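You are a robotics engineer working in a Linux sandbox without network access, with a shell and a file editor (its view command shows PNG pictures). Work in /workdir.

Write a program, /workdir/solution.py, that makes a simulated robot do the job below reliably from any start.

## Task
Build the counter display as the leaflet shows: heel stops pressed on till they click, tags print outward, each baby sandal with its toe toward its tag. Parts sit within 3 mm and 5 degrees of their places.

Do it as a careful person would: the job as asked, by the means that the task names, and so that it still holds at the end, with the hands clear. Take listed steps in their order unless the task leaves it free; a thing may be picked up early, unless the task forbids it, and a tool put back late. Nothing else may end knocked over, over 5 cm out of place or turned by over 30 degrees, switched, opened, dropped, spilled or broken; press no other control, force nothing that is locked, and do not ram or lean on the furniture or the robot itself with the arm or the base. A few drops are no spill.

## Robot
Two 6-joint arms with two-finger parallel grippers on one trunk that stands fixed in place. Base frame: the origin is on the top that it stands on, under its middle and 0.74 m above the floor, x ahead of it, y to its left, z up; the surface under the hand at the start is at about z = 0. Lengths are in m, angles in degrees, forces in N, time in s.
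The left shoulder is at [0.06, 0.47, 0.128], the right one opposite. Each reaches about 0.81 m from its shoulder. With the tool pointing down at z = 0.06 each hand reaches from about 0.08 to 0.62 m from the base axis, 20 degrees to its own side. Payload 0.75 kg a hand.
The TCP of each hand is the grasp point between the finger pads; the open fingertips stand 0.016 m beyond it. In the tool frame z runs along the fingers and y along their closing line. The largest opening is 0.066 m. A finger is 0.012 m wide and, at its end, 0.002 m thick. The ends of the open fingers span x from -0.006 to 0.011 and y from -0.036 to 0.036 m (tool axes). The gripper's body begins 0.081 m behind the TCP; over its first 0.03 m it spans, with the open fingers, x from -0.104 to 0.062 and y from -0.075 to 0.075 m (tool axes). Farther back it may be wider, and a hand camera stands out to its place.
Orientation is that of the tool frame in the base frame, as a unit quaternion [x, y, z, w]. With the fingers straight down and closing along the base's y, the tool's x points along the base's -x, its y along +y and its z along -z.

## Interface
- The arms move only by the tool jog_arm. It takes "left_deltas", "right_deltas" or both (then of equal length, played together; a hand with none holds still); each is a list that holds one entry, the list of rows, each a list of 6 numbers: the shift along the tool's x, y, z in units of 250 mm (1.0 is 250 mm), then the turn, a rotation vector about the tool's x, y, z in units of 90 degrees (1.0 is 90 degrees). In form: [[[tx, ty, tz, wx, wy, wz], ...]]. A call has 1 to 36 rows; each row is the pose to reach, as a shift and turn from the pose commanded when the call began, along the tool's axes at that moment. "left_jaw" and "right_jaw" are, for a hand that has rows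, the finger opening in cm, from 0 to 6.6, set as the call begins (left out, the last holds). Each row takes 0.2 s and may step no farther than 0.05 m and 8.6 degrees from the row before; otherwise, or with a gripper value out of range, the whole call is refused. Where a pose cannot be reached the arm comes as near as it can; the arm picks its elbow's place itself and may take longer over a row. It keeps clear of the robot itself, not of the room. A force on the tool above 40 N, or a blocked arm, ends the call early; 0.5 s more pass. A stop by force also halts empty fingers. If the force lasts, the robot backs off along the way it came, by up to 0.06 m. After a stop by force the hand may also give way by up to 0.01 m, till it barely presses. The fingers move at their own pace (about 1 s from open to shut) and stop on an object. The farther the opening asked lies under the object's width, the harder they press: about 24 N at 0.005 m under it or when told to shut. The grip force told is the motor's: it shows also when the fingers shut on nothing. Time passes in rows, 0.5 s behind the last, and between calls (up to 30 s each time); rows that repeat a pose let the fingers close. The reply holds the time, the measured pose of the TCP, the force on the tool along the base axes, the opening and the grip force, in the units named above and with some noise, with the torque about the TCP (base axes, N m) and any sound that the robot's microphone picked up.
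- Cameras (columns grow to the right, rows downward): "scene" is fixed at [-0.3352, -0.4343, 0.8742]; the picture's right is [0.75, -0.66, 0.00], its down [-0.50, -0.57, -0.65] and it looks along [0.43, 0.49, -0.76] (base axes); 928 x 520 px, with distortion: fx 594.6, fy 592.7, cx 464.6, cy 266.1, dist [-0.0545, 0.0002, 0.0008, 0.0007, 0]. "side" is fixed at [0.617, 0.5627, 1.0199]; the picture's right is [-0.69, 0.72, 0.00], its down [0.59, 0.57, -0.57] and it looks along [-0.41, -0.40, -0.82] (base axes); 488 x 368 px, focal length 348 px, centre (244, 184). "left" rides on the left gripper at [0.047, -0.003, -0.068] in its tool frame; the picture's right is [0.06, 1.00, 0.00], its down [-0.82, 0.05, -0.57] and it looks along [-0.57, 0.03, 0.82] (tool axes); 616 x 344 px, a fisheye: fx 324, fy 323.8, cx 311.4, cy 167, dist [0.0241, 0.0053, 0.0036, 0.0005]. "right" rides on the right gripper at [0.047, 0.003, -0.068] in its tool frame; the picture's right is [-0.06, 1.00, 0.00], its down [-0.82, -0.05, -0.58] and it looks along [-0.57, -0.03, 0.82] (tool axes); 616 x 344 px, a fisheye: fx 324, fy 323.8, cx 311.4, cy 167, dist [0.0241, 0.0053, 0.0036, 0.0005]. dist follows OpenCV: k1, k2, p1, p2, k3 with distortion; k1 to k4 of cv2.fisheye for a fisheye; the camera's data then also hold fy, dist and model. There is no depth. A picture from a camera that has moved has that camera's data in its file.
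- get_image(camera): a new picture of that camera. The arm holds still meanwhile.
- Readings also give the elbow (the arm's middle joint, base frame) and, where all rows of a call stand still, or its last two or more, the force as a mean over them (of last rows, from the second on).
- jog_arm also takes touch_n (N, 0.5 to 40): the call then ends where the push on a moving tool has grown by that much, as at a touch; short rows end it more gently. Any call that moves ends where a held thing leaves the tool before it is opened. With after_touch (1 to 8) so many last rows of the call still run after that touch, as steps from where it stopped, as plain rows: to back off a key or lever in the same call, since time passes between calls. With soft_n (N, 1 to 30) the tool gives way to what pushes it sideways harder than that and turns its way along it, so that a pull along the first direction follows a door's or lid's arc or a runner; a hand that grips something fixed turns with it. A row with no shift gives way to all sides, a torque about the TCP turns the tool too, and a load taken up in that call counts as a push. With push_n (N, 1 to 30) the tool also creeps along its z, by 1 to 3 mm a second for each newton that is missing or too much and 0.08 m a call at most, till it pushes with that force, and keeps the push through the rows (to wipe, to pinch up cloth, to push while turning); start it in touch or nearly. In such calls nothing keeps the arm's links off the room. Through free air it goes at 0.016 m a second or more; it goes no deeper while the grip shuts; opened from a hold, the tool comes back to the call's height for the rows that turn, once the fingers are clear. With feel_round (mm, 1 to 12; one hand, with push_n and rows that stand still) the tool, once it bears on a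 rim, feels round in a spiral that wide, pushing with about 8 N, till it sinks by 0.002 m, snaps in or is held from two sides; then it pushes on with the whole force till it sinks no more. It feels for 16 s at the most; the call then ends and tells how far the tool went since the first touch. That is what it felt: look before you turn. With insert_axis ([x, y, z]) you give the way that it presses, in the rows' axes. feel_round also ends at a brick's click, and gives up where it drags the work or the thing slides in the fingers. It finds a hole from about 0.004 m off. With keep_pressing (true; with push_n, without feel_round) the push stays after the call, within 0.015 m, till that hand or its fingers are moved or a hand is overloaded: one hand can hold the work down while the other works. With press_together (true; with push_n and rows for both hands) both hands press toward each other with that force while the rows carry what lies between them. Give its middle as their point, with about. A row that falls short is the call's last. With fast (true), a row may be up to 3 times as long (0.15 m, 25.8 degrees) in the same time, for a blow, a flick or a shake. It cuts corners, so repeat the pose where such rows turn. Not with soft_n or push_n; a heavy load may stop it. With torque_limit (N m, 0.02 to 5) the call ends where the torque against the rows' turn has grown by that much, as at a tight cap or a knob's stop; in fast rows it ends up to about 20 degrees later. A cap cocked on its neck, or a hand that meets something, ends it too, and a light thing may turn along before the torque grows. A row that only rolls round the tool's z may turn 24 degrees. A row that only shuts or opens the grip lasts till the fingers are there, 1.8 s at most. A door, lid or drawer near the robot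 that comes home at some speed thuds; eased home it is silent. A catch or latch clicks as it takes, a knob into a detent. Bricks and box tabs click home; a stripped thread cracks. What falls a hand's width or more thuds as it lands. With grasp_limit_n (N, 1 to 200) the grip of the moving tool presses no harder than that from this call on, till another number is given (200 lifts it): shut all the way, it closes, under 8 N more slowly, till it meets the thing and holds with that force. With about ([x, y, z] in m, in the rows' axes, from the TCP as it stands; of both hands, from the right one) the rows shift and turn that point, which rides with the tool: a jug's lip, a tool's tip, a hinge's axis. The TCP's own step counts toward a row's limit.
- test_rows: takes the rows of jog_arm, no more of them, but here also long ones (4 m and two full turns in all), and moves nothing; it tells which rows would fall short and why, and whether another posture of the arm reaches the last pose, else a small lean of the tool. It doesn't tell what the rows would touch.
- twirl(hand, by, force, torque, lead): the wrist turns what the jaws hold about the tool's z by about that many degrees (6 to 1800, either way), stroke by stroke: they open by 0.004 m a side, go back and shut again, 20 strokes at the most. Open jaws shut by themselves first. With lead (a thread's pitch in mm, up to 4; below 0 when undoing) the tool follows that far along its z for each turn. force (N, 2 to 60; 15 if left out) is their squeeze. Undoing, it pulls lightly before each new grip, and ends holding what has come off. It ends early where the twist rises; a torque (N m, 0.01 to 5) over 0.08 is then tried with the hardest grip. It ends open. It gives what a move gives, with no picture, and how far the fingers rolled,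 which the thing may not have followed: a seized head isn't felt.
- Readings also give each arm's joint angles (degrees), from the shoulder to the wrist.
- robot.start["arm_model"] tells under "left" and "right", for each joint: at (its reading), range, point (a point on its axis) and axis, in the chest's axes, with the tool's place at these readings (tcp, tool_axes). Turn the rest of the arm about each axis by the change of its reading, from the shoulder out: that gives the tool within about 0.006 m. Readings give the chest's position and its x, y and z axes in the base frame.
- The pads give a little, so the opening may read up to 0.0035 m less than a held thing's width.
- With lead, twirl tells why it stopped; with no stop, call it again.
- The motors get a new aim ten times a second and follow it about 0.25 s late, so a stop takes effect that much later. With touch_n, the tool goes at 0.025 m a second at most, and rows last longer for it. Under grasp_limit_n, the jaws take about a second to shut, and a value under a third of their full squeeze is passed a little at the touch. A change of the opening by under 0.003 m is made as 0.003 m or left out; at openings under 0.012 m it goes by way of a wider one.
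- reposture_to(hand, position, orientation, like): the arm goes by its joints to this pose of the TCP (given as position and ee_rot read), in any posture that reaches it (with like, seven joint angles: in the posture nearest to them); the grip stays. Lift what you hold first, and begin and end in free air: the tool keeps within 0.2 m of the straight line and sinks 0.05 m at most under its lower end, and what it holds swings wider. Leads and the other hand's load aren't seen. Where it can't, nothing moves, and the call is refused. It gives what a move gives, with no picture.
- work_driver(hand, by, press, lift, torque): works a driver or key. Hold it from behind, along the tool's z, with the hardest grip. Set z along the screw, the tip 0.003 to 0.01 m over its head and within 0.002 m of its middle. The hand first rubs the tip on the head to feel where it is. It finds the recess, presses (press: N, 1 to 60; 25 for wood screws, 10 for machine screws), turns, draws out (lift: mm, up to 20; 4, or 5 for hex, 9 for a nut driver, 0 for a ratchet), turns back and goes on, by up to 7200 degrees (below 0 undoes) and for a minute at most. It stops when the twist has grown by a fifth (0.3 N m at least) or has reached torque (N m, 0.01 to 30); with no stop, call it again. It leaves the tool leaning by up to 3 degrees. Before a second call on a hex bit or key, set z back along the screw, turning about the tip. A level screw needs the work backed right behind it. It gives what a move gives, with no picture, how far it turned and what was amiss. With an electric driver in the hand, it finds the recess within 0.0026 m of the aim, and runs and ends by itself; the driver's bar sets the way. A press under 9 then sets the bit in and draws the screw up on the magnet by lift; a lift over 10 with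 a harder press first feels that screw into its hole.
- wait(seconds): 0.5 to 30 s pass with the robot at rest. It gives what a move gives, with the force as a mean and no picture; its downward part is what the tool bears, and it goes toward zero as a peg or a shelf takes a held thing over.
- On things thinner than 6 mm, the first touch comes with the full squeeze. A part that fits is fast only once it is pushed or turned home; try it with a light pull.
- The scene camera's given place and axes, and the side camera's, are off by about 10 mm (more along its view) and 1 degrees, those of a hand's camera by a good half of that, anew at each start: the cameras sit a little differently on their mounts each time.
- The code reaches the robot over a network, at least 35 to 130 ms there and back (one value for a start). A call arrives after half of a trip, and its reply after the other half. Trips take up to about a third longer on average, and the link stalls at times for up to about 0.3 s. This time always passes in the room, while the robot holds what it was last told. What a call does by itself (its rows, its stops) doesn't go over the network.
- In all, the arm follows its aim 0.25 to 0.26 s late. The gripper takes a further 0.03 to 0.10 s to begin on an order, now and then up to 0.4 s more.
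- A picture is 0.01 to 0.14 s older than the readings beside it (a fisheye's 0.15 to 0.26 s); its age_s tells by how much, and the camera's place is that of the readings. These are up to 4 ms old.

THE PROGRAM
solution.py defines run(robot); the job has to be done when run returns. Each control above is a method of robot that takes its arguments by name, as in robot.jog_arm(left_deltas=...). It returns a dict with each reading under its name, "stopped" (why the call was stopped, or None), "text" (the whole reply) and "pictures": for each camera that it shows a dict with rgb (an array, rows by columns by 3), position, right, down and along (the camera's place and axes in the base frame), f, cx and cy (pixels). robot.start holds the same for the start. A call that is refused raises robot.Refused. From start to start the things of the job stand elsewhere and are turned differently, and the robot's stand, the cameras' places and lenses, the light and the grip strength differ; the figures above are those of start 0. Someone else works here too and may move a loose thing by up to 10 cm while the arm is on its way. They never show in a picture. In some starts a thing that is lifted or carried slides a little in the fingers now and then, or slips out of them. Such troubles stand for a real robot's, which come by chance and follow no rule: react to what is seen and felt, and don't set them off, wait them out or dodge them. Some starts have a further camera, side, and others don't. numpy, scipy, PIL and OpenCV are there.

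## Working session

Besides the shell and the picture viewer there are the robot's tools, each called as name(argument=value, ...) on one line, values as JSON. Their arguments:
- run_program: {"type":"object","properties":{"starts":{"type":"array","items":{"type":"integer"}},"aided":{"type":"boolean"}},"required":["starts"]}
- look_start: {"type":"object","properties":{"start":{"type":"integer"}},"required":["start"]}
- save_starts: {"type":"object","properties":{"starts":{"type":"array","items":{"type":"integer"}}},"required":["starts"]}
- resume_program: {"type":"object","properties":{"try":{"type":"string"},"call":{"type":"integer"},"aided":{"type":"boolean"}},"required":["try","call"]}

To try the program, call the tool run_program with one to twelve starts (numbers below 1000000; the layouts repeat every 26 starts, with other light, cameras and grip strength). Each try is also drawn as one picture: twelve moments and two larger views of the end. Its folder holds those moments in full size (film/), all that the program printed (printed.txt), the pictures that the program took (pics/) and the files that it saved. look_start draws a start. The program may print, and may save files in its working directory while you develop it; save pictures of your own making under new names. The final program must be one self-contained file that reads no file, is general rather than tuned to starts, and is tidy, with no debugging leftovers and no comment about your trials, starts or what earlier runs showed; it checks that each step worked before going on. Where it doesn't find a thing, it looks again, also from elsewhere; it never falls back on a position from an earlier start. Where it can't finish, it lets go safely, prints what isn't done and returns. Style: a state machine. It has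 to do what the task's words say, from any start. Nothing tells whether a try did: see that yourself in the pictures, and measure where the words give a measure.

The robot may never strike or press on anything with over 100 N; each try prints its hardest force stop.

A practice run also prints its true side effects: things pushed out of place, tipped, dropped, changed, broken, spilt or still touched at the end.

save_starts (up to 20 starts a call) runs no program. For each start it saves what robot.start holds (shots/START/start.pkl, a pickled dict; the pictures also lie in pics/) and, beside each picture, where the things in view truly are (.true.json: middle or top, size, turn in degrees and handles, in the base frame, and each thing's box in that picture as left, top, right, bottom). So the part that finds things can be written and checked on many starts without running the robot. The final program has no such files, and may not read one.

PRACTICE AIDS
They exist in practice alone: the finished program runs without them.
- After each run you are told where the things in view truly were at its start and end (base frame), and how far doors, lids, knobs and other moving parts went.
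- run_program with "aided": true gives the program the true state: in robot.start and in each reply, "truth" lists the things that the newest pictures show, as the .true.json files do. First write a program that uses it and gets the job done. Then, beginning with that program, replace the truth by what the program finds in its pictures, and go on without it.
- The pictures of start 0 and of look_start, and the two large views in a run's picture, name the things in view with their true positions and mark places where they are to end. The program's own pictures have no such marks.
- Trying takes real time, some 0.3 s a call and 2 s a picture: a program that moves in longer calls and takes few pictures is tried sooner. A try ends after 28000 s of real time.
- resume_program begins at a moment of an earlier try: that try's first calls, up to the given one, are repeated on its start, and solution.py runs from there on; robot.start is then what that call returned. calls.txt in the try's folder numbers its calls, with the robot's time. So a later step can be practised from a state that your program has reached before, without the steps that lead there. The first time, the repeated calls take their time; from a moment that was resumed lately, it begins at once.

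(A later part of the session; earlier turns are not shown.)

View /workdir/v/a.png

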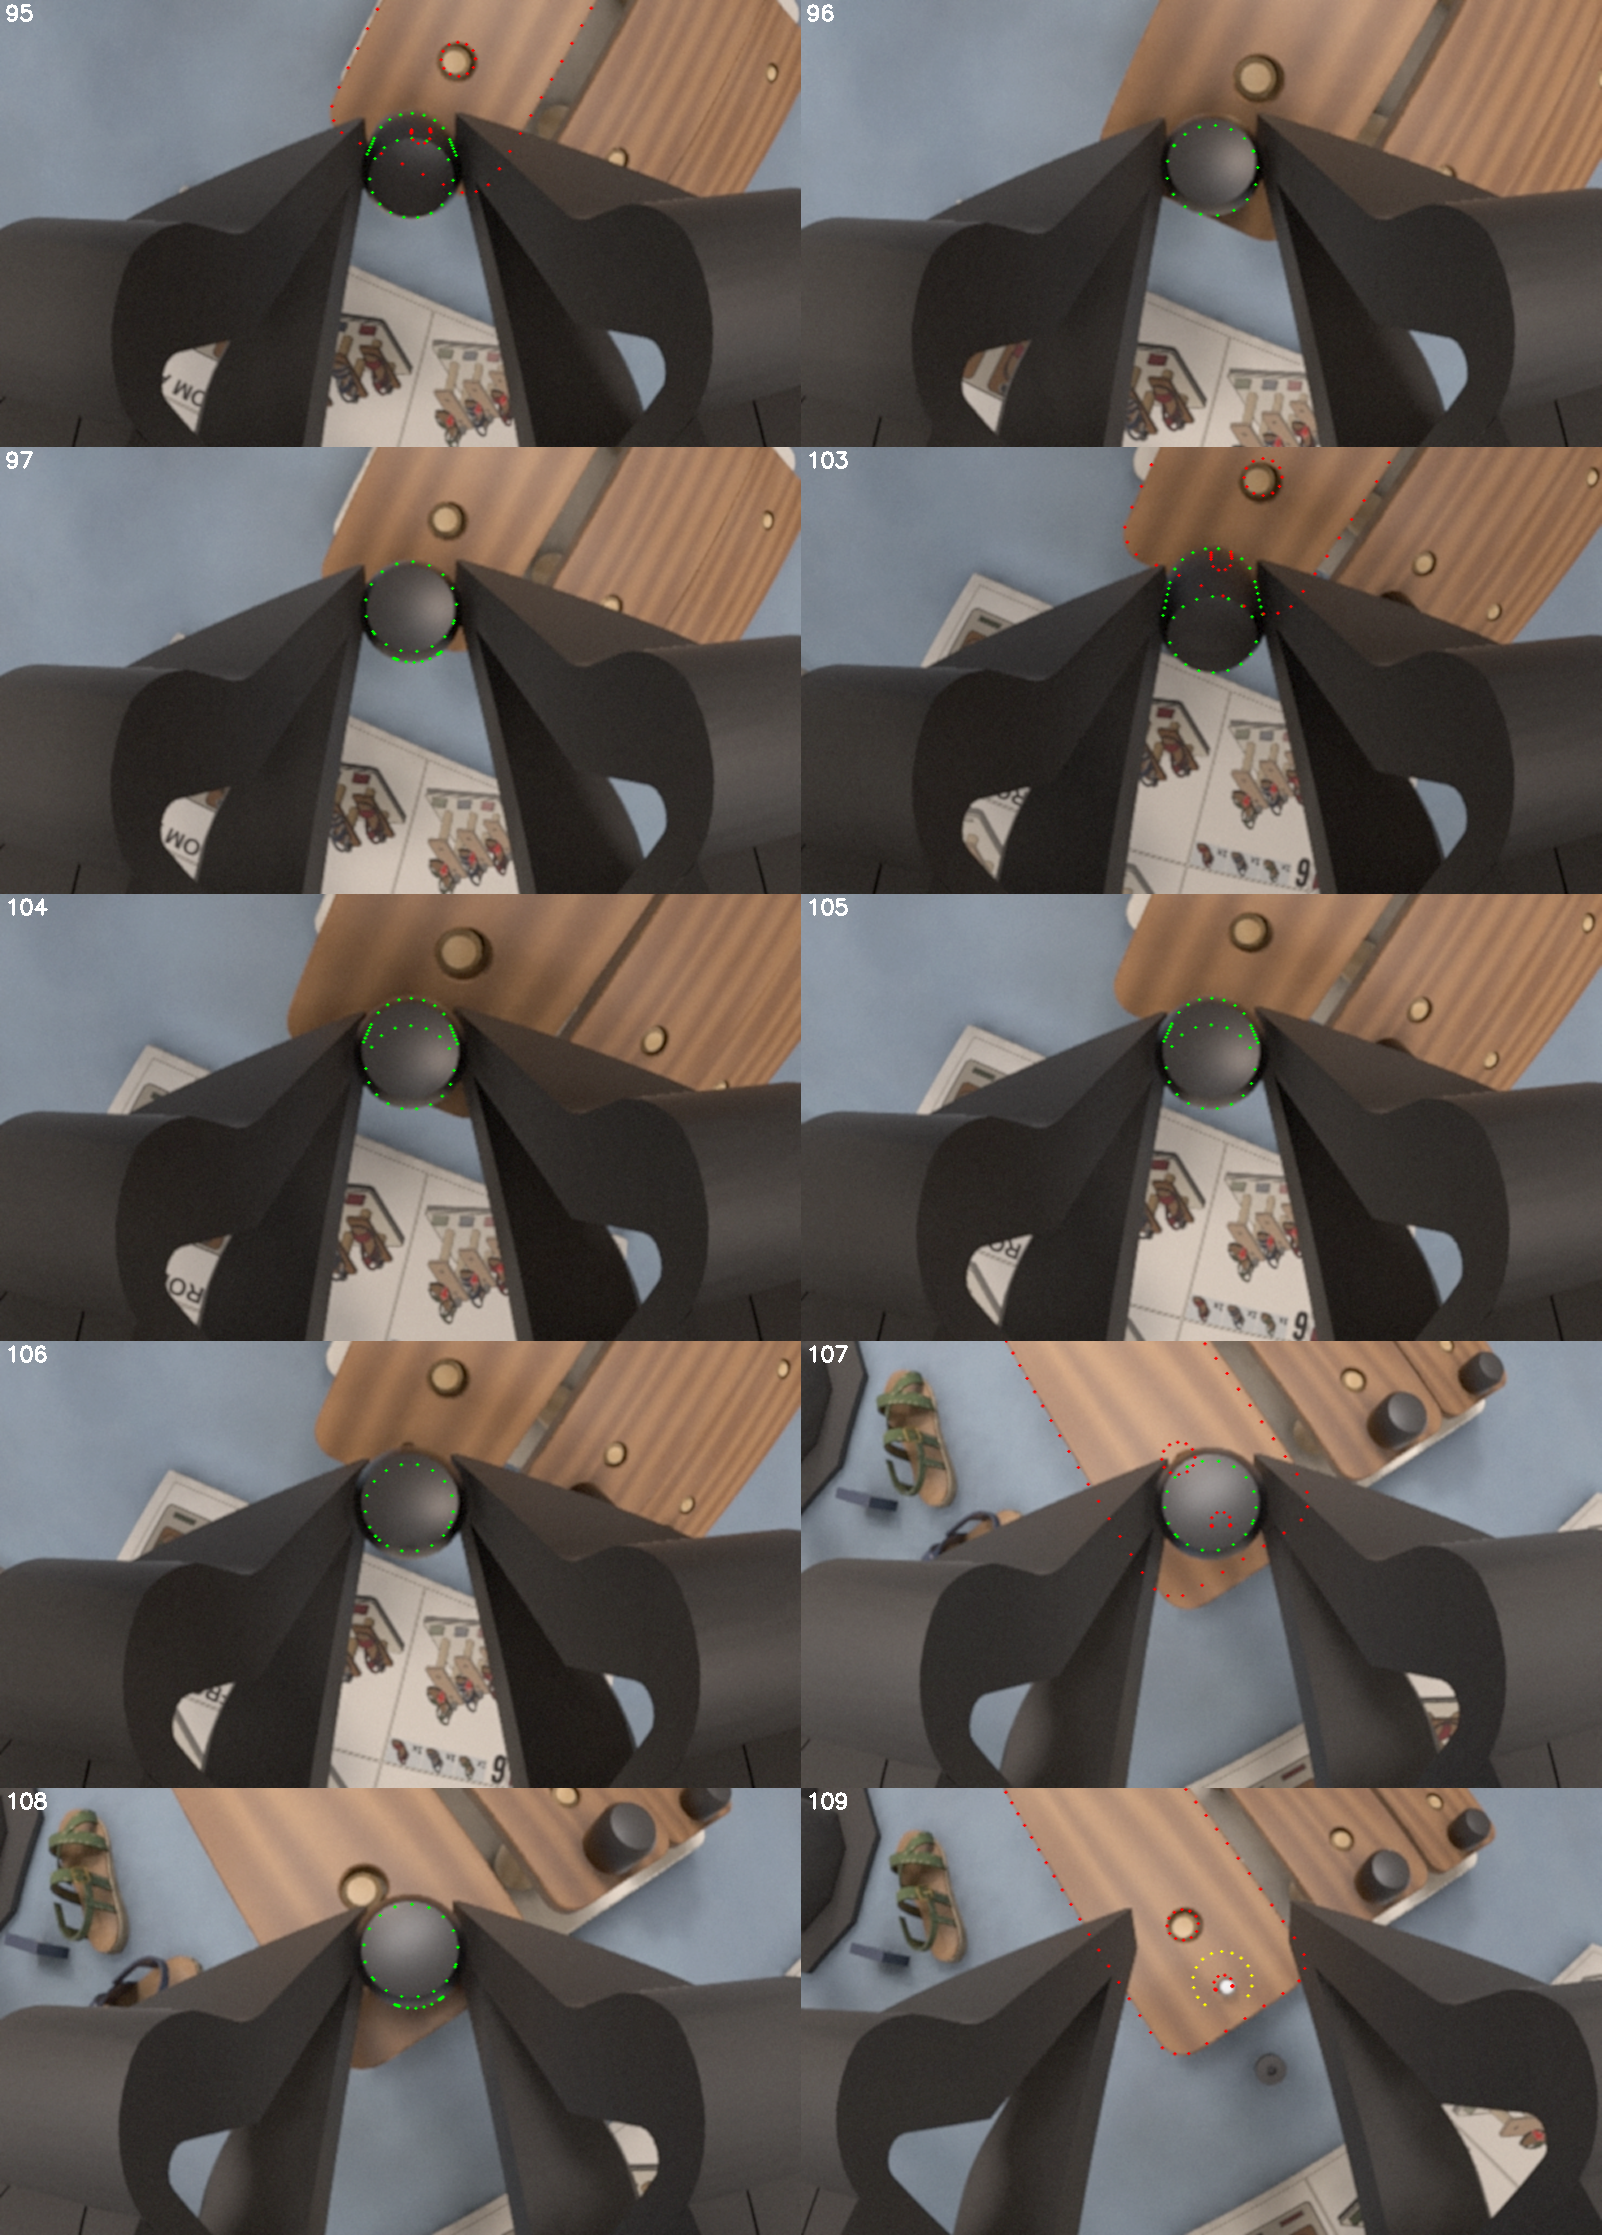

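```bash
cd /workdir && cat t6.py && cat fits.py && cat cp.py && python3 t6.py 027_start116 81 88 95 103 c=2 s=5 crop=280,0,430,130
```

```text
"""t6.py run idx... [c=cols] [s=scale]"""
exec(open('lib.py').read())
opt=dict(a.split('=') for a in sys.argv[2:] if '=' in a);run=glob.glob('runs/'+sys.argv[1])[0]
log,extra,run=load(run)
def img(k,scale=float(opt.get('s',2))):
    i,n,q,_=extra['views'][k];rgb=picture(log,run,i,n)['rgb'];im=cv2.resize(rgb,None,fx=scale,fy=scale,interpolation=cv2.INTER_CUBIC)
    im=(255*(im/255)**.75).astype(np.uint8)
    for lab,i,uv in extra['fits']:
        if i==k and 'raw' not in opt:
            for u in (uv+.5)*scale-.5: cv2.circle(im,tuple(int(round(x*16)) for x in u),16,{'hold':(0,255,0),'seat':(255,0,0),'confirm':(0,255,255)}.get(lab.split()[0],(255,255,0)),-1,cv2.LINE_AA,4)
    cv2.putText(im,str(k),(5,20),0,.7,(255,255,255),2)
    if 'crop' in opt: a=[int(int(x)*scale) for x in opt['crop'].split(',')];im=im[a[1]:a[3],a[0]:a[2]]
    return im
sheet([img(int(k)) for k in sys.argv[2:] if '=' not in k],'v/a.png',int(opt.get('c',2)))
exec(open('lib.py').read())
np.set_printoptions(precision=1,suppress=True,linewidth=200,sign=' ',floatmode='fixed')
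K={k.name:k for k in POSTS+[SHELF,STOP]+TAGS+SANDALS};U=np.repeat([MM,DEG],3)
def calls(*runs):
    out=[]
    for run in (os.path.basename(r) for p in runs for r in sorted(glob.glob('runs/'+p))):
        log,extra,path=load(run);arms={n:Arm(Fake(log[0][2]),n) for n in('left','right')}
        if 'faults' not in extra: continue
        for n,a in arms.items(): a.calibrate(extra['faults'][n])
        views={}
        for c in extra.get('calls') or pickle.load(open(path+'/fits.pkl','rb')):
            if c['label']=='release': continue
            def get(c=c,log=log,extra=extra,path=path,arms=arms,views=views):
                if c['view'] not in views:
                    i,n,q,_=extra['views'][c['view']];arms[n].opening=c['opening'];views[c['view']]=View(picture(log,path,i,n),arms[n],q)
                return views[c['view']]
            c['v']=get;c['run']=run;c['k']=K[c['kind']];c['fit']=Fit(*c['fit']);c['space']=c['occ'] and Space([Solid(*s) for s in c['occ']]);out.append(c)
    return out
def outline_of(c):
    if c['label']=='see_hold': return partial(in_frame,c['k'].held_outline,c['hold'])
    if c['label'] in('confirm','verify'): return c['k'].outline
    return plate_outline if c['outline']=='plate_outline' else getattr(SHELF,c['outline'])
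def refit(c): return best_fit(c['v'](),outline_of(c),c['starts'],c['prior'],c['widest'],c['space'],c['k'].roughness if c['label'] in('see_hold','confirm','verify') else 0)
def dd(c,fit):
    T=c['starts'][0];d=difference(fit.T,T)
    return (np.r_[d[:3]@T[:3,:3],d[3:]@T[:3,:3]] if c['label']=='see_hold' else d)/U
def line_(c,fit): return '%s v%d %s %s %.0f/%.0f %s  was %.0f/%.0f %s'%(c['run'][-7:],c['view'],c['label'],c['kind'],fit.matched,fit.expected,dd(c,fit),c['fit'].matched,c['fit'].expected,dd(c,c['fit']))
"""exec this; job=restore(run,call) gives the Job of a checkpoint, offline, with the present src"""
exec(open('/workdir/lib.py').read())
exec(compile(open('/workdir/src/z_job.py').read(),'z_job.py','exec'))
_r=open('/workdir/dev/recorder.py').read()
exec(_r[_r.index('def note_move'):_r.index('def checkpoint')]);REC=None
def note_fit(label,view,outline,fit,T0,local=False): print(label,'%.0f/%.0f'%(fit.matched,fit.expected),difference(fit.T,T0)/np.repeat([MM,DEG],3))
def restore(run,call): return Un(open('/workdir/runs/%s/cp/%d.pkl'%(run,call),'rb')).load()
def recorded_views(run,job,idx):
    log,extra,path=load(run);out=[]
    for k in idx:
        i,n,q,_=extra['views'][k];arm=[a for a in job.arms if a.name==n][0];j=max(j for j in range(i) if log[j][0]!='get_image');arm.opening=log[j][2][n+'_gripper_width']
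        v=View(picture(log,path,i,n),arm,q);v.robot_shape=[Solid(*x) for x in extra['shapes'][k]];v.index=k;out.append(v)
    return out
```

```bash
cd /workdir && cat src/c_view.py
```

```text
# ---------------------------------------------------------------- pictures and outline fitting

# A stretch of outline: points, the directions along it and out of it, and the image feature that is high inside.
Edge = namedtuple("Edge", "points along outward feature weight")
Fit = namedtuple("Fit", "T information matched expected")


def edge(points, along, outward, feature, weight=1.0):
    points = np.asarray(points, float)
    return Edge(points, np.broadcast_to(along, points.shape), np.broadcast_to(outward, points.shape), feature, weight)


def straight(a, b, n, outward, feature, weight=1.0):
    a, b = np.array(a, float), np.array(b, float)
    return edge(a + (np.arange(n)[:, None] + 0.5) / n * (b - a), unit(b - a), outward, feature, weight)


def arc(centre, radius, angles, feature, weight=1.0, sense=1):
    out = np.c_[np.cos(angles), np.sin(angles), np.zeros(len(angles))]
    return edge(np.asarray(centre) + radius * out, np.cross(Z, out), sense * out, feature, weight)


def rounded_rectangle(half_x, half_y, radius, z, step, feature):
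    edges = []
    for k in range(4):
        R = rot_z(k * np.pi / 2)
        a, b = (half_x, half_y) if k % 2 == 0 else (half_y, half_x)
        edges.append(straight(R @ (a, radius - b, z), R @ (a, b - radius, z), int(2 * (b - radius) / step), R @ X, feature))
        edges.append(arc(R @ (a - radius, b - radius, z), radius, (k + np.array([0.2, 0.5, 0.8])) * np.pi / 2, feature))
    return edges


def finger_outline(opening):
    """The fingers' straight edges as the hand camera sees them, in the tool frame."""
    edges = []
    for side in (1, -1):
        def at(x, y, z):
            return np.array([x, side * (y + opening / 2 / MM), z]) * MM
        edges += [straight(at(-16.85, 4.14, -25), at(-3.0, 0.27, 12.7), 14, -side * Y, "dark"),
                  straight(at(-0.5, -0.06, 16), at(4.5, -0.04, 16), 3, -side * Y, "dark"),
                  straight(at(8.4, 2.72, 14), at(15.3, 17.57, -20), 14, X, "dark")]
    return edges


FINGER_SHADOW = np.array([[-32, 8.4, -67], [-16.85, 4.1, -25], [-1.8, 0, 16], [8, 0, 16], [8, 1.9, 16], [17.8, 23.2, -33],
                          [21.5, 31, -40], [25.3, 31, -50], [26, 45, -62], [-32, 60, -67]]) * MM


class View:
    """One picture of a hand camera, with the camera's calibrated pose."""

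    def __init__(self, picture, arm, q):
        self.picture, self.arm, self.q, self.opening = picture, arm, q, arm.opening
        self.robot_shape = []
        self.rgb = np.asarray(picture["rgb"], np.float32)
        self.focal = np.array([picture["f"], picture.get("fy", picture["f"])])
        self.centre = np.array([picture["cx"], picture["cy"]])
        self.lens = np.r_[np.array(picture["dist"][:4])[::-1], 1.0]
        self.features = {}
        self.refresh()

    def refresh(self):
        """Takes over the arm's present calibration."""
        self.tool = self.arm.tool(self.q)
        self.T = self.arm.camera(self.q)
        self.eye = self.T[:3, 3]
        blocked = np.zeros(self.rgb.shape[:2], np.uint8)
        rim = np.vstack([line(a, b, 8) for a, b in zip(FINGER_SHADOW, FINGER_SHADOW[1:])]) + Y * self.opening / 2
        for side in (1, -1):
            uv = self.project(apply(self.tool, rim * [1, side, 1]))
            cv2.fillPoly(blocked, [np.round(uv).astype(np.int32)], 1)
        self.blocked = cv2.dilate(blocked, np.ones((7, 7), np.uint8)).astype(np.float32)

    def project(self, points):
        local = (points - self.eye) @ self.T[:3, :3]
        off_axis = np.hypot(local[..., 0], local[..., 1]) + 1e-12
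        angle = np.minimum(np.arctan2(off_axis, local[..., 2]), 1.7)
        return local[..., :2] * (angle * np.polyval(self.lens, angle ** 2) / off_axis)[..., None] * self.focal + self.centre

    def rays(self, uv):
        flat = (np.asarray(uv, float) - self.centre) / self.focal
        angles = np.linspace(0, 1.5, 300)
        angle = np.interp(norm(flat), angles * np.polyval(self.lens, angles ** 2), angles)[..., None]
        return np.concatenate([unit(flat) * np.sin(angle), np.cos(angle)], -1) @ self.T[:3, :3].T

    def on_level(self, uv, z):
        """Where the pixels' rays meet the plane at this height."""
        rays = self.rays(uv)
        return self.eye + rays * ((z - self.eye[2]) / np.minimum(rays[..., 2:], -1e-3))

    def sample(self, image, uv, outside=0):
        uv = uv.astype(np.float32)
        flat = uv.reshape(len(uv), -1, 2)
        values = cv2.remap(image, flat[..., 0], flat[..., 1], cv2.INTER_LINEAR, borderValue=(outside,) * 4)
        return values.reshape(uv.shape[:-1] + image.shape[2:])

    def is_clear(self, uv):
        """Whether the pixels lie in the picture and beside the fingers."""
        return self.sample(self.blocked, uv, outside=1) < 0.01

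    def depth_image(self, space, slack):
        height, width = self.rgb.shape[:2]
        uv = np.stack(np.meshgrid(np.arange(1.5, width, 4), np.arange(1.5, height, 4)), -1)
        depth = space.depth(self.eye, self.rays(uv.reshape(-1, 2)), slack).reshape(uv.shape[:2])
        return cv2.resize(depth.astype(np.float32), (width, height), interpolation=cv2.INTER_NEAREST)

    def feature(self, name):
        if name not in self.features:
            self.features[name] = FEATURES[name](self.feature, self).astype(np.float32)
        return self.features[name]

    def match(self, edges, T, reach, occluders=None, masked=True, lenient=False):
        """Seeks the picture's edge across each outline point, up to reach pixels away; if lenient, any strong edge will do."""
        points = np.vstack([e.points for e in edges])
        along, outward = (np.vstack([getattr(e, key) for e in edges]) @ T[:3, :3].T for key in ("along", "outward"))
        names = np.concatenate([[e.feature] * len(e.points) for e in edges])
        weights = np.concatenate([[e.weight] * len(e.points) for e in edges])
        world = apply(T, points)
        uv = self.project(world)
        tangent = unit(self.project(world + 1e-4 * along) - uv)
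        normal = np.c_[-tangent[:, 1], tangent[:, 0]]
        normal *= np.sign(((self.project(world + 1e-4 * outward) - uv) * normal).sum(1))[:, None]
        steps = np.arange(-reach - 2, reach + 2.01, 0.5)
        comb = uv[:, None] + steps[:, None] * normal[:, None]
        clear = self.is_clear(comb) if masked else self.sample(np.ones_like(self.rgb[..., 0]), comb) > 0.99
        clear = clear[:, :-8] & clear[:, 8:]
        visible = clear[:, 2 * reach]
        if occluders is not None:
            visible = visible & ~occluders.hides(self.eye, world)
        colour = sum(self.sample(self.rgb, comb + k * tangent[:, None]) for k in (-1, 0, 1)) / 3
        slope = norm(colour[:, 2:] - colour[:, :-2])
        inside = np.zeros(comb.shape[:2], np.float32)
        for name in set(names):
            inside[names == name] = self.sample(self.feature(name), comb[names == name])
        drop = np.clip(inside[:, :-8] - inside[:, 8:], 0, 1)
        before, peak, after = slope[:, 2:-4], slope[:, 3:-3], slope[:, 4:-2]
        drop = np.maximum(drop, 0.25 * lenient * (peak > 7))
        score = np.sqrt(peak) * drop * (clear & (peak >= before) & (peak > after) & (drop > 0.2) & (peak > 3))
        best = np.argmax(score / (1 + (steps[4:-4] / (reach + 1)) ** 2), 1)
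        at = np.arange(len(uv)), best
        offset = steps[4:-4][best] + 0.25 * (before - after)[at] / np.minimum((before - 2 * peak + after)[at], -1e-6)
        good = visible & (score[at] > 0)
        inner, outer = colour[:, :-8][at].mean(1), colour[:, 8:][at].mean(1)
        bloom = np.sign(inner - outer) * np.interp(np.maximum(inner, outer), (215, 245), (0.2, 0.8))
        found = uv + offset[:, None] * normal
        return Match(self, points[good], found[good], normal[good], weights[good], bloom[good], weights[visible].sum())


class Match(namedtuple("Match", "view points found normal weights bloom expected")):
    """Outline points with the edge pixels found for them; bloom is how far glare may have pushed each one."""

    def misses(self, T):
        """The pixel distances at this pose, and how they change with a nudge of it."""
        world = apply(T, self.points)
        uv = self.view.project(world[None] + np.r_[[np.zeros(3)], 1e-5 * np.eye(3)][:, None])
        across = ((uv - self.found) * self.normal).sum(-1)
        slope = (across[1:] - across[0]).T / 1e-5
        return across[0], np.c_[slope, np.cross(world - T[:3, 3], slope)]


def fit_outline(views, outline, start, prior, reaches=(8, 4, 2), occluders=None, masked=True, roughness=0.0, lenient=False):
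    """Moves a pose until outline(eye in the pose's frame) lies on the edges in all views."""
    T, glare = start, np.zeros(len(views))
    tolerance = max(1.0, *(roughness * view.focal[0] / norm(start[:3, 3] - view.eye) for view in views))
    for reach in np.maximum(reaches, round(2 * tolerance)):
        matches = [v.match(outline(apply(inverse(T), v.eye)), T, reach, occluders, masked, lenient and reach <= 2) for v in views]
        for softness in (0.6, 0.3, 0.2):
            information, pull, matched = np.zeros((6, 6)), prior @ difference(T, start), 0.0
            for k, match in enumerate(matches):
                raw, slope = match.misses(T)
                miss = raw + glare[k] * match.bloom
                weight = match.weights / (1 + (miss / (softness * reach + 0.1)) ** 2) / max(0.6, 0.4 * reach) ** 2
                stiffness, coupling = 1 + weight @ match.bloom ** 2, slope.T @ (weight * match.bloom)
                glare[k] = -(weight * match.bloom) @ raw / stiffness
                information += slope.T @ (slope * weight[:, None]) - np.outer(coupling, coupling) / stiffness
                pull += slope.T @ (weight * raw) + coupling * glare[k]
                matched += match.weights[abs(miss) < tolerance].sum()
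            T = nudged(T, -np.linalg.solve(information + prior, pull))
    return Fit(T, information, matched, sum(match.expected for match in matches))


def support(fit):
    return fit.matched / max(fit.expected, 1.0)


def is_clearly_better(fit, other):
    return fit.matched > 1.15 * other.matched + 3


def best_fit(view, outline, starts, prior, widest, occluders=None, roughness=0.0):
    """The best of a narrow and a wide search from each of these poses; the first gives way only to a clearly better one."""
    fits = [fit_outline([view], outline, T, prior, reaches, occluders, roughness=roughness, lenient=True)
            for T in starts for reaches in ((6, 3, 2, 2), (widest, widest // 2, 4, 2, 2))]
    first, best = (max(some, key=lambda fit: fit.matched) for some in (fits[:2], fits))
    return best if is_clearly_better(best, first) else first


def in_frame(outline, T, eye):
    """The outline of something that has this pose in some frame, as an outline of that frame."""
    return [e._replace(points=apply(T, e.points), along=e.along @ T[:3, :3].T, outward=e.outward @ T[:3, :3].T)
            for e in outline(apply(inverse(T), eye))]


def colour_axes(rgb):
    """Lightness, warmth (red against blue) and greenness, as logarithms."""
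    r, g, b = np.moveaxis(np.log(rgb + 8), -1, 0)
    return np.stack([np.log(rgb.mean(-1) + 8), r - b, g - (r + b) / 2], -1)


def table_colour(view):
    """The colour of the large cool-toned surface in a picture."""
    colours = colour_axes(cv2.GaussianBlur(view.rgb, (0, 0), 2))[view.blocked == 0]
    colours = colours[colours[:, 0] > np.percentile(colours[:, 0], 90) - 1.0]
    return np.median(colours[colours[:, 1] < np.percentile(colours[:, 1], 5) + 0.1], 0)


def ramp(values, low, high):
    return np.clip((values - low) / (high - low), 0, 1)


FEATURES = {
    "colour": lambda f, view: colour_axes(cv2.GaussianBlur(view.rgb, (0, 0), 0.7)) - view.arm.table_colour,
    "light": lambda f, view: 2 * np.log(view.rgb.mean(2) + 8),
    "dark": lambda f, view: -f("light"),
    "lightness": lambda f, view: f("colour")[..., 0],
    "warmth": lambda f, view: f("colour")[..., 1],
    "coolness": lambda f, view: -f("warmth"),
    "tint": lambda f, view: f("colour")[..., 2],
    "redness": lambda f, view: -2 * f("tint"),
    "greenness": lambda f, view: 4 * np.maximum(f("tint"), 0) - 0.3 * f("lightness") - 0.5 * np.maximum(f("warmth"), 0.5),
    "blueness": lambda f, view: -np.maximum(f("lightness"), -0.8) - np.maximum(f("warmth"), 0.1),
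    "wood": lambda f, view: ramp(f("warmth"), 0.45, 0.6) * ramp(f("tint"), -0.12, -0.07) * ramp(f("tint"), 0.14, 0.1),
    "red": lambda f, view: ramp(f("tint"), -0.09, -0.16),
    "green": lambda f, view: ramp(f("tint"), 0.06, 0.11) * ramp(f("warmth"), 0.62, 0.55),
    "blue": lambda f, view: ramp(f("warmth"), 0.1, 0.03) * ramp(-10 * f("tint") - 0.8 * f("lightness") - 2 * f("warmth"), 0.4, 0.7),
    "black": lambda f, view: (ramp(f("lightness"), -0.15, -0.45) * ramp(f("warmth"), 0.0, 0.08) * ramp(f("warmth"), 0.4, 0.3)
                              * ramp(abs(f("tint")), 0.07, 0.05)),
    "table": lambda f, view: ramp(f("warmth"), 0.2, 0.12) * ramp(f("lightness"), -0.6, -0.4) * ramp(f("lightness"), 0.45, 0.3),
}
```

View /workdir/v/a.png

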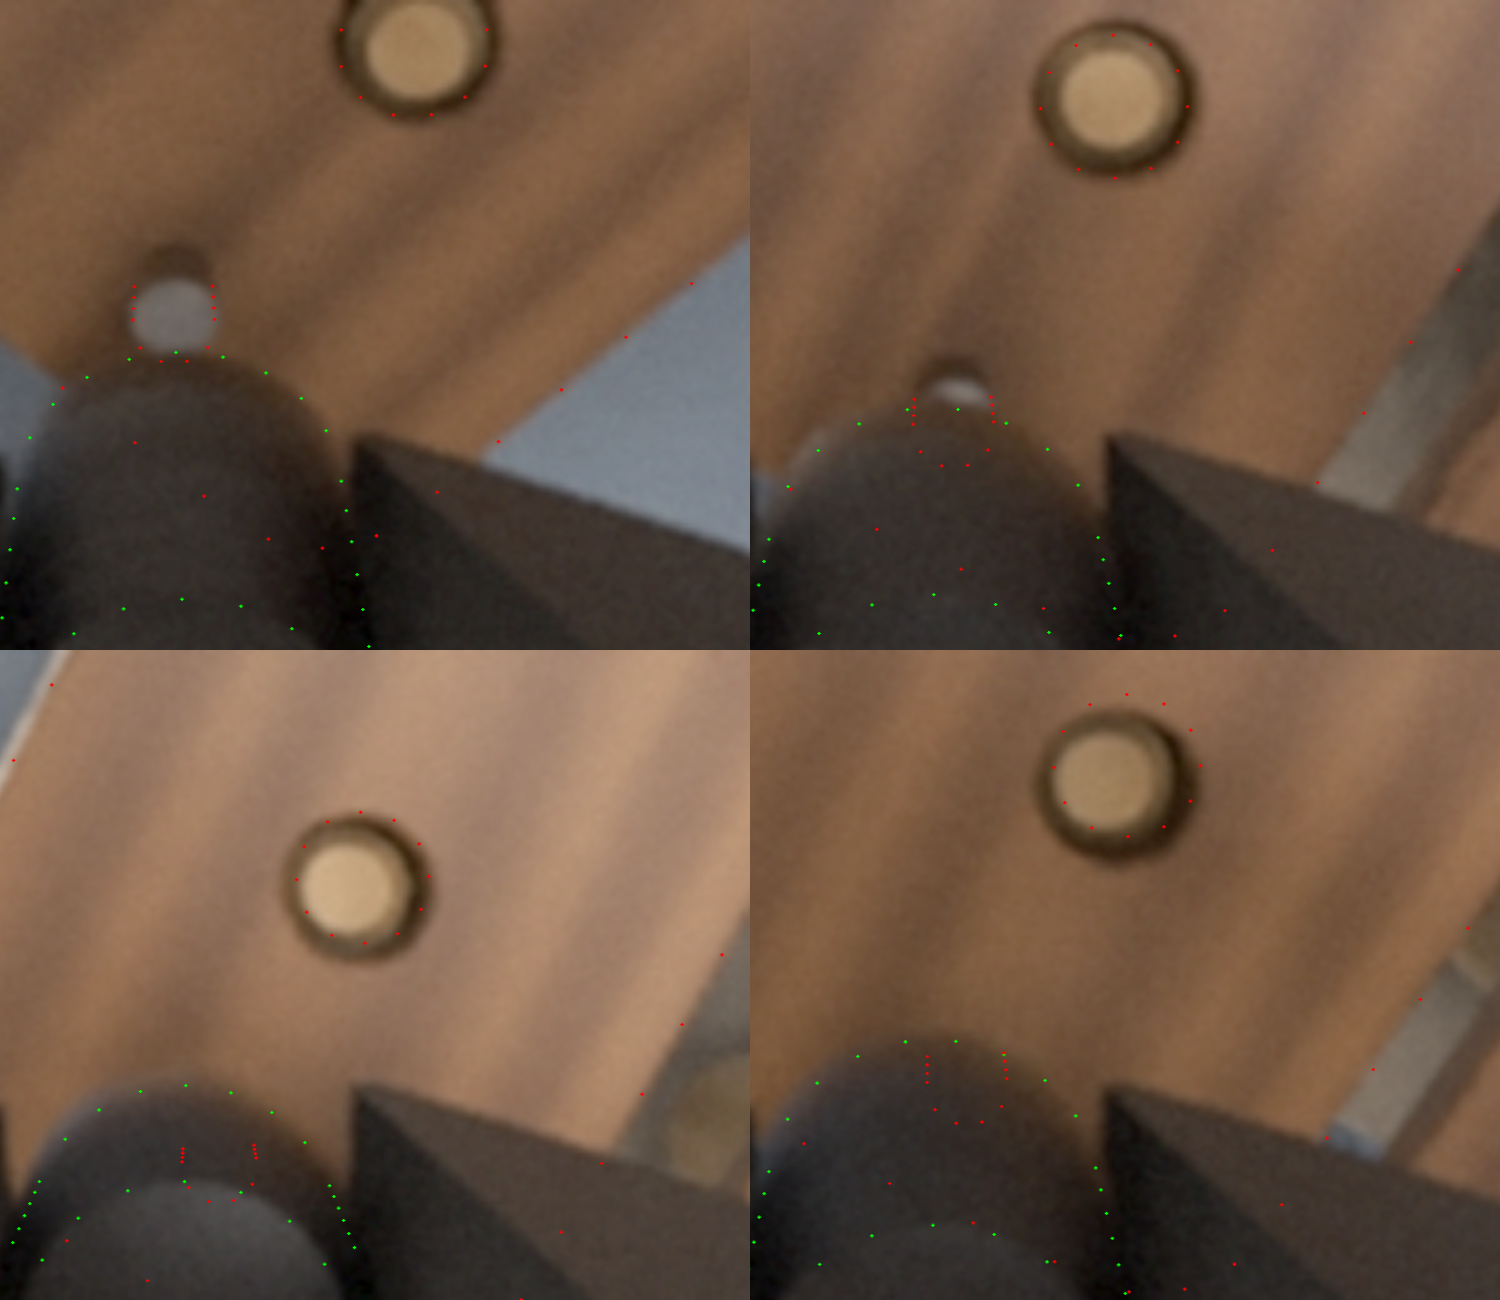

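```bash
cd /workdir && python3 t6.py 027_start116 110 111 112 113 114 118 c=2 s=1.4 raw=1
```

```text
(no output)
```

```bash
cd /workdir && cat src/j_planning.py
```

```text
# ---------------------------------------------------------------- planning grips and moves

PAD_MIDDLE = 0.0025
CAMERA_AXIS = np.array([-0.57, 0, 0.82])
HOVER = 0.025
RELAY_COST = 5.0
TURNS = np.array([pose(turn=rot_z(angle * DEG)) for angle in range(0, 360, 15)])
SKEWS = np.array([pose(turn=rot_z(turn * DEG) @ rot_y(lean * DEG)) for turn in (0, -15, 15, -30, 30) for lean in (0, -12, 12, -24, 24)])
TIP_SKIN = FINGER_SKIN[FINGER_SKIN[:, 2] > -0.01] * [1, 0, 1]

# A grip is the tool's pose in the part's frame. A berth is where an arm holds a part with it at the start
# or end of a move, with the opening that the fingers have room for and how far they go straight up.
Grip = namedtuple("Grip", "T width cost")
Berth = namedtuple("Berth", "arm grip part opening rise cost")
Move = namedtuple("Move", "thing pick place seat cost")


class Seat:
    """A place in the display, given on the plate or on the part in another seat."""

    def __init__(self, kind, column, place, base=None):
        self.kind, self.column, self.place, self.base, self.thing = kind, column, pose(place), base, None
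        self.seen_off = {}  # for each arm, how far off its camera last saw the seat
        self.name = f"{kind.name} in the {('left', 'middle', 'right')[column]} column"

    def pose(self, plate):
        return (plate if self.base is None else self.base.pose(plate)) @ self.place

    def is_done(self):
        return self.thing is not None and (self.kind is not STOP or self.thing.has_clicked)


def leaflet_steps():
    """The seats, step by step as the leaflet has them."""
    posts = [Seat(POSTS[c], c, (x, y, PLATE_TOP)) for c, y in enumerate(COLUMNS) for x in PEG_ROWS]
    shelves = [Seat(SHELF, c, (np.mean(PEG_ROWS), y, PLATE_TOP + POSTS[c].length)) for c, y in enumerate(COLUMNS)]
    stops = [Seat(STOP, c, (SHELF.pin, 0, SHELF.thickness), shelf) for c, shelf in enumerate(shelves)]
    tags = [Seat(TAGS[c], c, (SLOT_ROW, y, PLATE_TOP - Tag.engage)) for c, y in enumerate(COLUMNS)]
    sandals = [Seat(SANDALS[c], c, (-0.008, 0, SHELF.thickness), shelf) for c, shelf in enumerate(shelves)]
    return [posts, shelves, stops, tags, sandals]


def is_upright(T):
    return T[2, 2] > 0.9


def part_skin(kind, step=0.012):
    return np.vstack([skin(solid, step) for solid in kind.solids])


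def straddles():
    """Tool poses in a shelf's frame with one open fingertip on the heel stop and the other on the shelf.

    The pin lies behind the rear post, so a push on the stop alone would lever the shelf off the front post."""
    lean, result = np.arcsin(STOP.length / (FULL_OPENING + 2 * MM)), []
    for tilt, flip in itertools.product(range(-40, 41, 10), (0, np.pi)):
        R = rot_y(-lean) @ rot_x(tilt * DEG) @ rot_z(np.pi / 2) @ DOWN @ rot_z(flip)
        tip = np.array([0.003 - 0.005 * np.sign(round(R[2, 0], 3)), np.sign(R[0, 1]) * FULL_OPENING / 2, FINGERTIP])
        result.append((pose((SHELF.pin, 0, SHELF.thickness + STOP.length) - R @ tip, R), tip, (tilt / 35) ** 2))
    return result


def grips(kind, T):
    """The grips that suit a part lying at this pose, with the fingertips clear of what it rests on."""
    ground, result = apply(T, part_skin(kind))[:, 2].min(), []
    flips = (0,) if kind.is_round else (0, np.pi)
    rolls = (0, np.pi) if kind.is_round and not is_upright(T) else (0,)
    for pinch, flip, roll in itertools.product(kind.pinches, flips, rolls):
        for tilt in pinch.tilts:
            G = pose(pinch.point, rot_z(pinch.turn + roll) @ rot_y(tilt * DEG) @ DOWN @ rot_z(flip)) @ pose((-PAD_MIDDLE, 0, -pinch.depth))
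            W = T @ G
            if W[2, 2] < -0.45 and abs(W[2, 1]) < 0.2:
                back = max(0, (kind.floor - apply(G, TIP_SKIN)[:, 2].min()) / -G[2, 2], (ground + 1.5 * MM - apply(W, TIP_SKIN)[:, 2].min()) / -W[2, 2])
                if pinch.depth + back < 0.02:
                    blindness = 3 * ramp(W[2, :3] @ CAMERA_AXIS, -0.35, 0.0)
                    result.append(Grip(G @ pose(-Z * back), pinch.width, pinch.cost + (tilt / 35) ** 2 + blindness))
    return result


class Planner:
    """Plans how one part gets to a seat: at once, or by way of a free spot on the table."""

    def __init__(self, arms, thing, others, fixed, plate, ahead=()):
        """fixed maps each arm to the solids that it must keep clear of, apart from the parts and the plate.
        ahead are the parts as they will stand in the display by the time that this one is needed."""
        self.arms, self.thing, self.kind, self.fixed, self.plate = arms, thing, thing.kind, fixed, plate
        self.present, self.others = others, others + list(ahead)
        self.grips = [grip._replace(cost=grip.cost + 3 * sum(np.allclose(grip.T, T, atol=0.002) for T in thing.failed_grips))
                      for grip in grips(self.kind, thing.T)]
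        self.skin = part_skin(self.kind)

    def spaces(self, arm, T):
        """What the fingers and what the rest of the arm must avoid, by a part at this pose."""
        under = apply(T, self.skin)
        under = under[under[:, 2] < under[:, 2].min() + 2 * MM]
        groups = [other.solids() for other in (self.present if T is self.thing.T else self.others)] + [placed(self.plate, PLATE_SOLIDS)]
        beside_it = [solids for solids in groups if under[0, 2] < 0.005 or Space(solids).gap(under) > 2 * MM]
        return Space(sum(beside_it, self.fixed[arm])), Space(sum(groups, self.fixed[arm] + [TABLE]))

    def clearance(self, grip, T):
        """How far the fingers go straight up to be well over the part."""
        return apply(T, self.skin)[:, 2].max() - apply(T @ grip.T, FINGER_SKIN)[:, 2].min() + HOVER

    def strains(self, arm, grip, poses, T):
        tools = poses @ grip.T
        return np.maximum(arm.strain(tools), arm.strain(shifted(tools, Z * (self.clearance(grip, T) + 0.005))))

    def berth(self, arm, grip, poses, picking, spaces):
        """The best of these poses of the part for the grip, or None."""
        rise, best, skews = self.clearance(grip, poses[0]), None, self.skews(poses)
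        strains = self.strains(arm, grip, poses, poses[0]) + (skews / (12 * DEG)) ** 2
        for k in np.argsort(strains):
            if strains[k] >= (np.inf if best is None else best.cost):
                break
            tools = [shifted(poses[k] @ grip.T, Z * height) for height in (0, rise / 2, rise)]
            body = Router(arm, spaces[1], min(FULL_OPENING, grip.width + 0.014))
            room = min(body.body_gaps(arm.solve(tool), 0.03).min() for tool in tools)
            for slack in (0.007, 0.004, 0.0022) if room > 0.005 else ():
                opening = min(FULL_OPENING, grip.width + 2 * slack + 0.04 * np.sin(skews[k]))
                gap = spaces[0].gap(np.vstack([apply(tool, fingers_skin(opening)) for tool in tools]), 0.012)
                cost = strains[k] + 4 * ramp(room, 0.025, 0.0) ** 2 + 5 * ramp(gap, 0.01, 0.0) ** 3 + 4 * ramp(slack, 0.007, 0.001) ** 2
                if gap > 0.5 * MM and (best is None or cost < best.cost):
                    best = Berth(arm, grip, poses[k], opening, rise if picking else self.kind.engage + HOVER, cost)
        return best

    def turned(self, T):
        return T @ TURNS if self.kind.is_round and is_upright(T) else T[None]

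    def skewed(self, T, grip):
        """The poses that a hand may go by to pick the part: a thin one swings into line with the closing pads."""
        pivot = pose(apply(grip.T, (PAD_MIDDLE, 0, 0.006)))
        return T @ pivot @ SKEWS @ inverse(pivot) if grip.width < 0.01 else self.turned(T)

    def skews(self, poses):
        return norm(rotvec(poses[0, :3, :3].T @ poses[:, :3, :3])) * (not self.kind.is_round)

    def berths(self, grips, seat=None):
        """For every arm and grip, a bound on the cost and a function that gives the berth: at a seat, or where the part lies."""
        T, picking, table = self.thing.T if seat is None else seat.pose(self.plate), seat is None, {}
        for arm in self.arms:
            spaces = self.spaces(arm, T)
            for k, grip in enumerate(grips):
                poses = self.skewed(T, grip) if picking else self.turned(T)
                bound = (self.strains(arm, grip, poses, T) + (self.skews(poses) / (12 * DEG)) ** 2).min()
                if bound < np.inf:
                    table[arm, k] = bound + grip.cost / 2, cache(partial(self.berth, arm, grip, poses, picking, spaces))
        return table

    def direct(self, seat, limit=np.inf):
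        picks, places, best = self.berths(self.grips), self.berths(self.grips, seat), None
        for key in sorted((key for key in picks if key in places), key=lambda key: picks[key][0] + places[key][0]):
            if picks[key][0] + places[key][0] >= limit:
                break
            pick = picks[key][1]()
            place = pick and places[key][1]()
            if place and pick.cost + place.cost + pick.grip.cost < limit:
                limit = pick.cost + place.cost + pick.grip.cost
                best = Move(self.thing, pick, place, seat, limit)
        return best

    def best_berths(self, count, seat=None):
        found = []
        for bound, berth in sorted(self.berths(self.grips if seat is None else grips(self.kind, pose()), seat).values(), key=lambda entry: entry[0]):
            if len(found) >= count and bound > found[count - 1].cost + found[count - 1].grip.cost / 2:
                break
            found = sorted(filter(None, found + [berth()]), key=lambda b: b.cost + b.grip.cost / 2)
        return found[:count]

    def spots(self):
        """Upright poses of the part on the free table, and a cost for crowded and for outlying ones."""
        space = space_of(self.others, self.fixed[self.arms[0]] + placed(self.plate, PLATE_SOLIDS))
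        cells = GRID[::3, ::3].reshape(-1, 3)
        cells = cells[(cells[:, 0] > 0.04) & (cells[:, 0] < 0.6) & (abs(cells[:, 1]) < 0.55)]
        free = np.minimum(space.distances(cells + Z * 0.008).min(0), space.distances(cells + Z * 0.07).min(0))
        lookup = cKDTree(cells)
        poses = np.array([pose(cell) for cell in cells[free > 0.03]])
        if not self.kind.is_round:
            poses = (poses[:, None] @ TURNS).reshape(-1, 4, 4)
        foot = np.unique(np.round(part_skin(self.kind, 0.03) * [1, 1, 0], 3), axis=0)
        apart, nearest = lookup.query(foot @ poses[:, :3, :3].transpose(0, 2, 1) + poses[:, None, :3, 3])
        room = (free[nearest] - apart).min(1)
        cost = 3 * ramp(room, 0.04, 0.005) ** 2 + 0.5 * norm(poses[:, :3, 3] - self.plate[:3, 3])
        return poses[room > 0.012], cost[room > 0.012]

    def relay(self, seat, limit=np.inf, picks=None):
        """A move to a spot from which the part can then be brought to the seat."""
        picks = picks or self.best_berths(5)
        places = self.best_berths(4, seat) if picks else []
        if not places:
            return None
        spots, crowding = self.spots()
        turns = TURNS[::2] if self.kind.is_round else TURNS[:1]

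        def bounds(berth):
            return self.strains(berth.arm, berth.grip, spots[:, None] @ turns, pose()).min(1) + berth.cost + berth.grip.cost / 2
        downs, ups = (np.array([bounds(berth) for berth in berths]) for berths in (picks, places))
        totals = downs[:, None] + ups[None] + crowding + RELAY_COST
        best, tries = None, 0
        while totals.min() < limit and tries < (150 if best is None else 25):
            i, j, k = np.unravel_index(np.argmin(totals), totals.shape)
            pick, place, tries = picks[i], places[j], tries + 1
            totals[i, j, (norm(spots[:, :3, 3] - spots[k, :3, 3]) < 0.02) & (spots[:, :3, 0] @ spots[k, :3, 0] > 0.9)] = np.inf
            totals[:, :, k] += 0.3
            down = self.berth(pick.arm, pick.grip, self.turned(spots[k]), False, self.spaces(pick.arm, spots[k]))
            up = down and self.berth(place.arm, place.grip, self.turned(spots[k]), True, self.spaces(place.arm, spots[k]))
            cost = up and sum(b.cost + b.grip.cost / 4 for b in (pick, down, up, place)) + crowding[k] + RELAY_COST
            if up and cost < limit:
                best, limit = Move(self.thing, pick, down, None, cost), cost
        return best

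    def onward(self, held, seat, aside):
        """A move for the part as it now lies in the fingers: to the seat if that suits, or else onto the table."""
        T, tips = seat.pose(self.plate), apply(held.grip.T, TIP_SKIN)
        if not aside and tips[:, 2].min() > self.kind.floor - 2.5 * MM and Space(self.kind.solids).gap(tips) < -1.5 * MM:
            place = self.berth(held.arm, held.grip, self.turned(T), False, self.spaces(held.arm, T))
            if place is not None:
                return Move(self.thing, held, place, seat, place.cost)
        return self.relay(seat, picks=[held])
```

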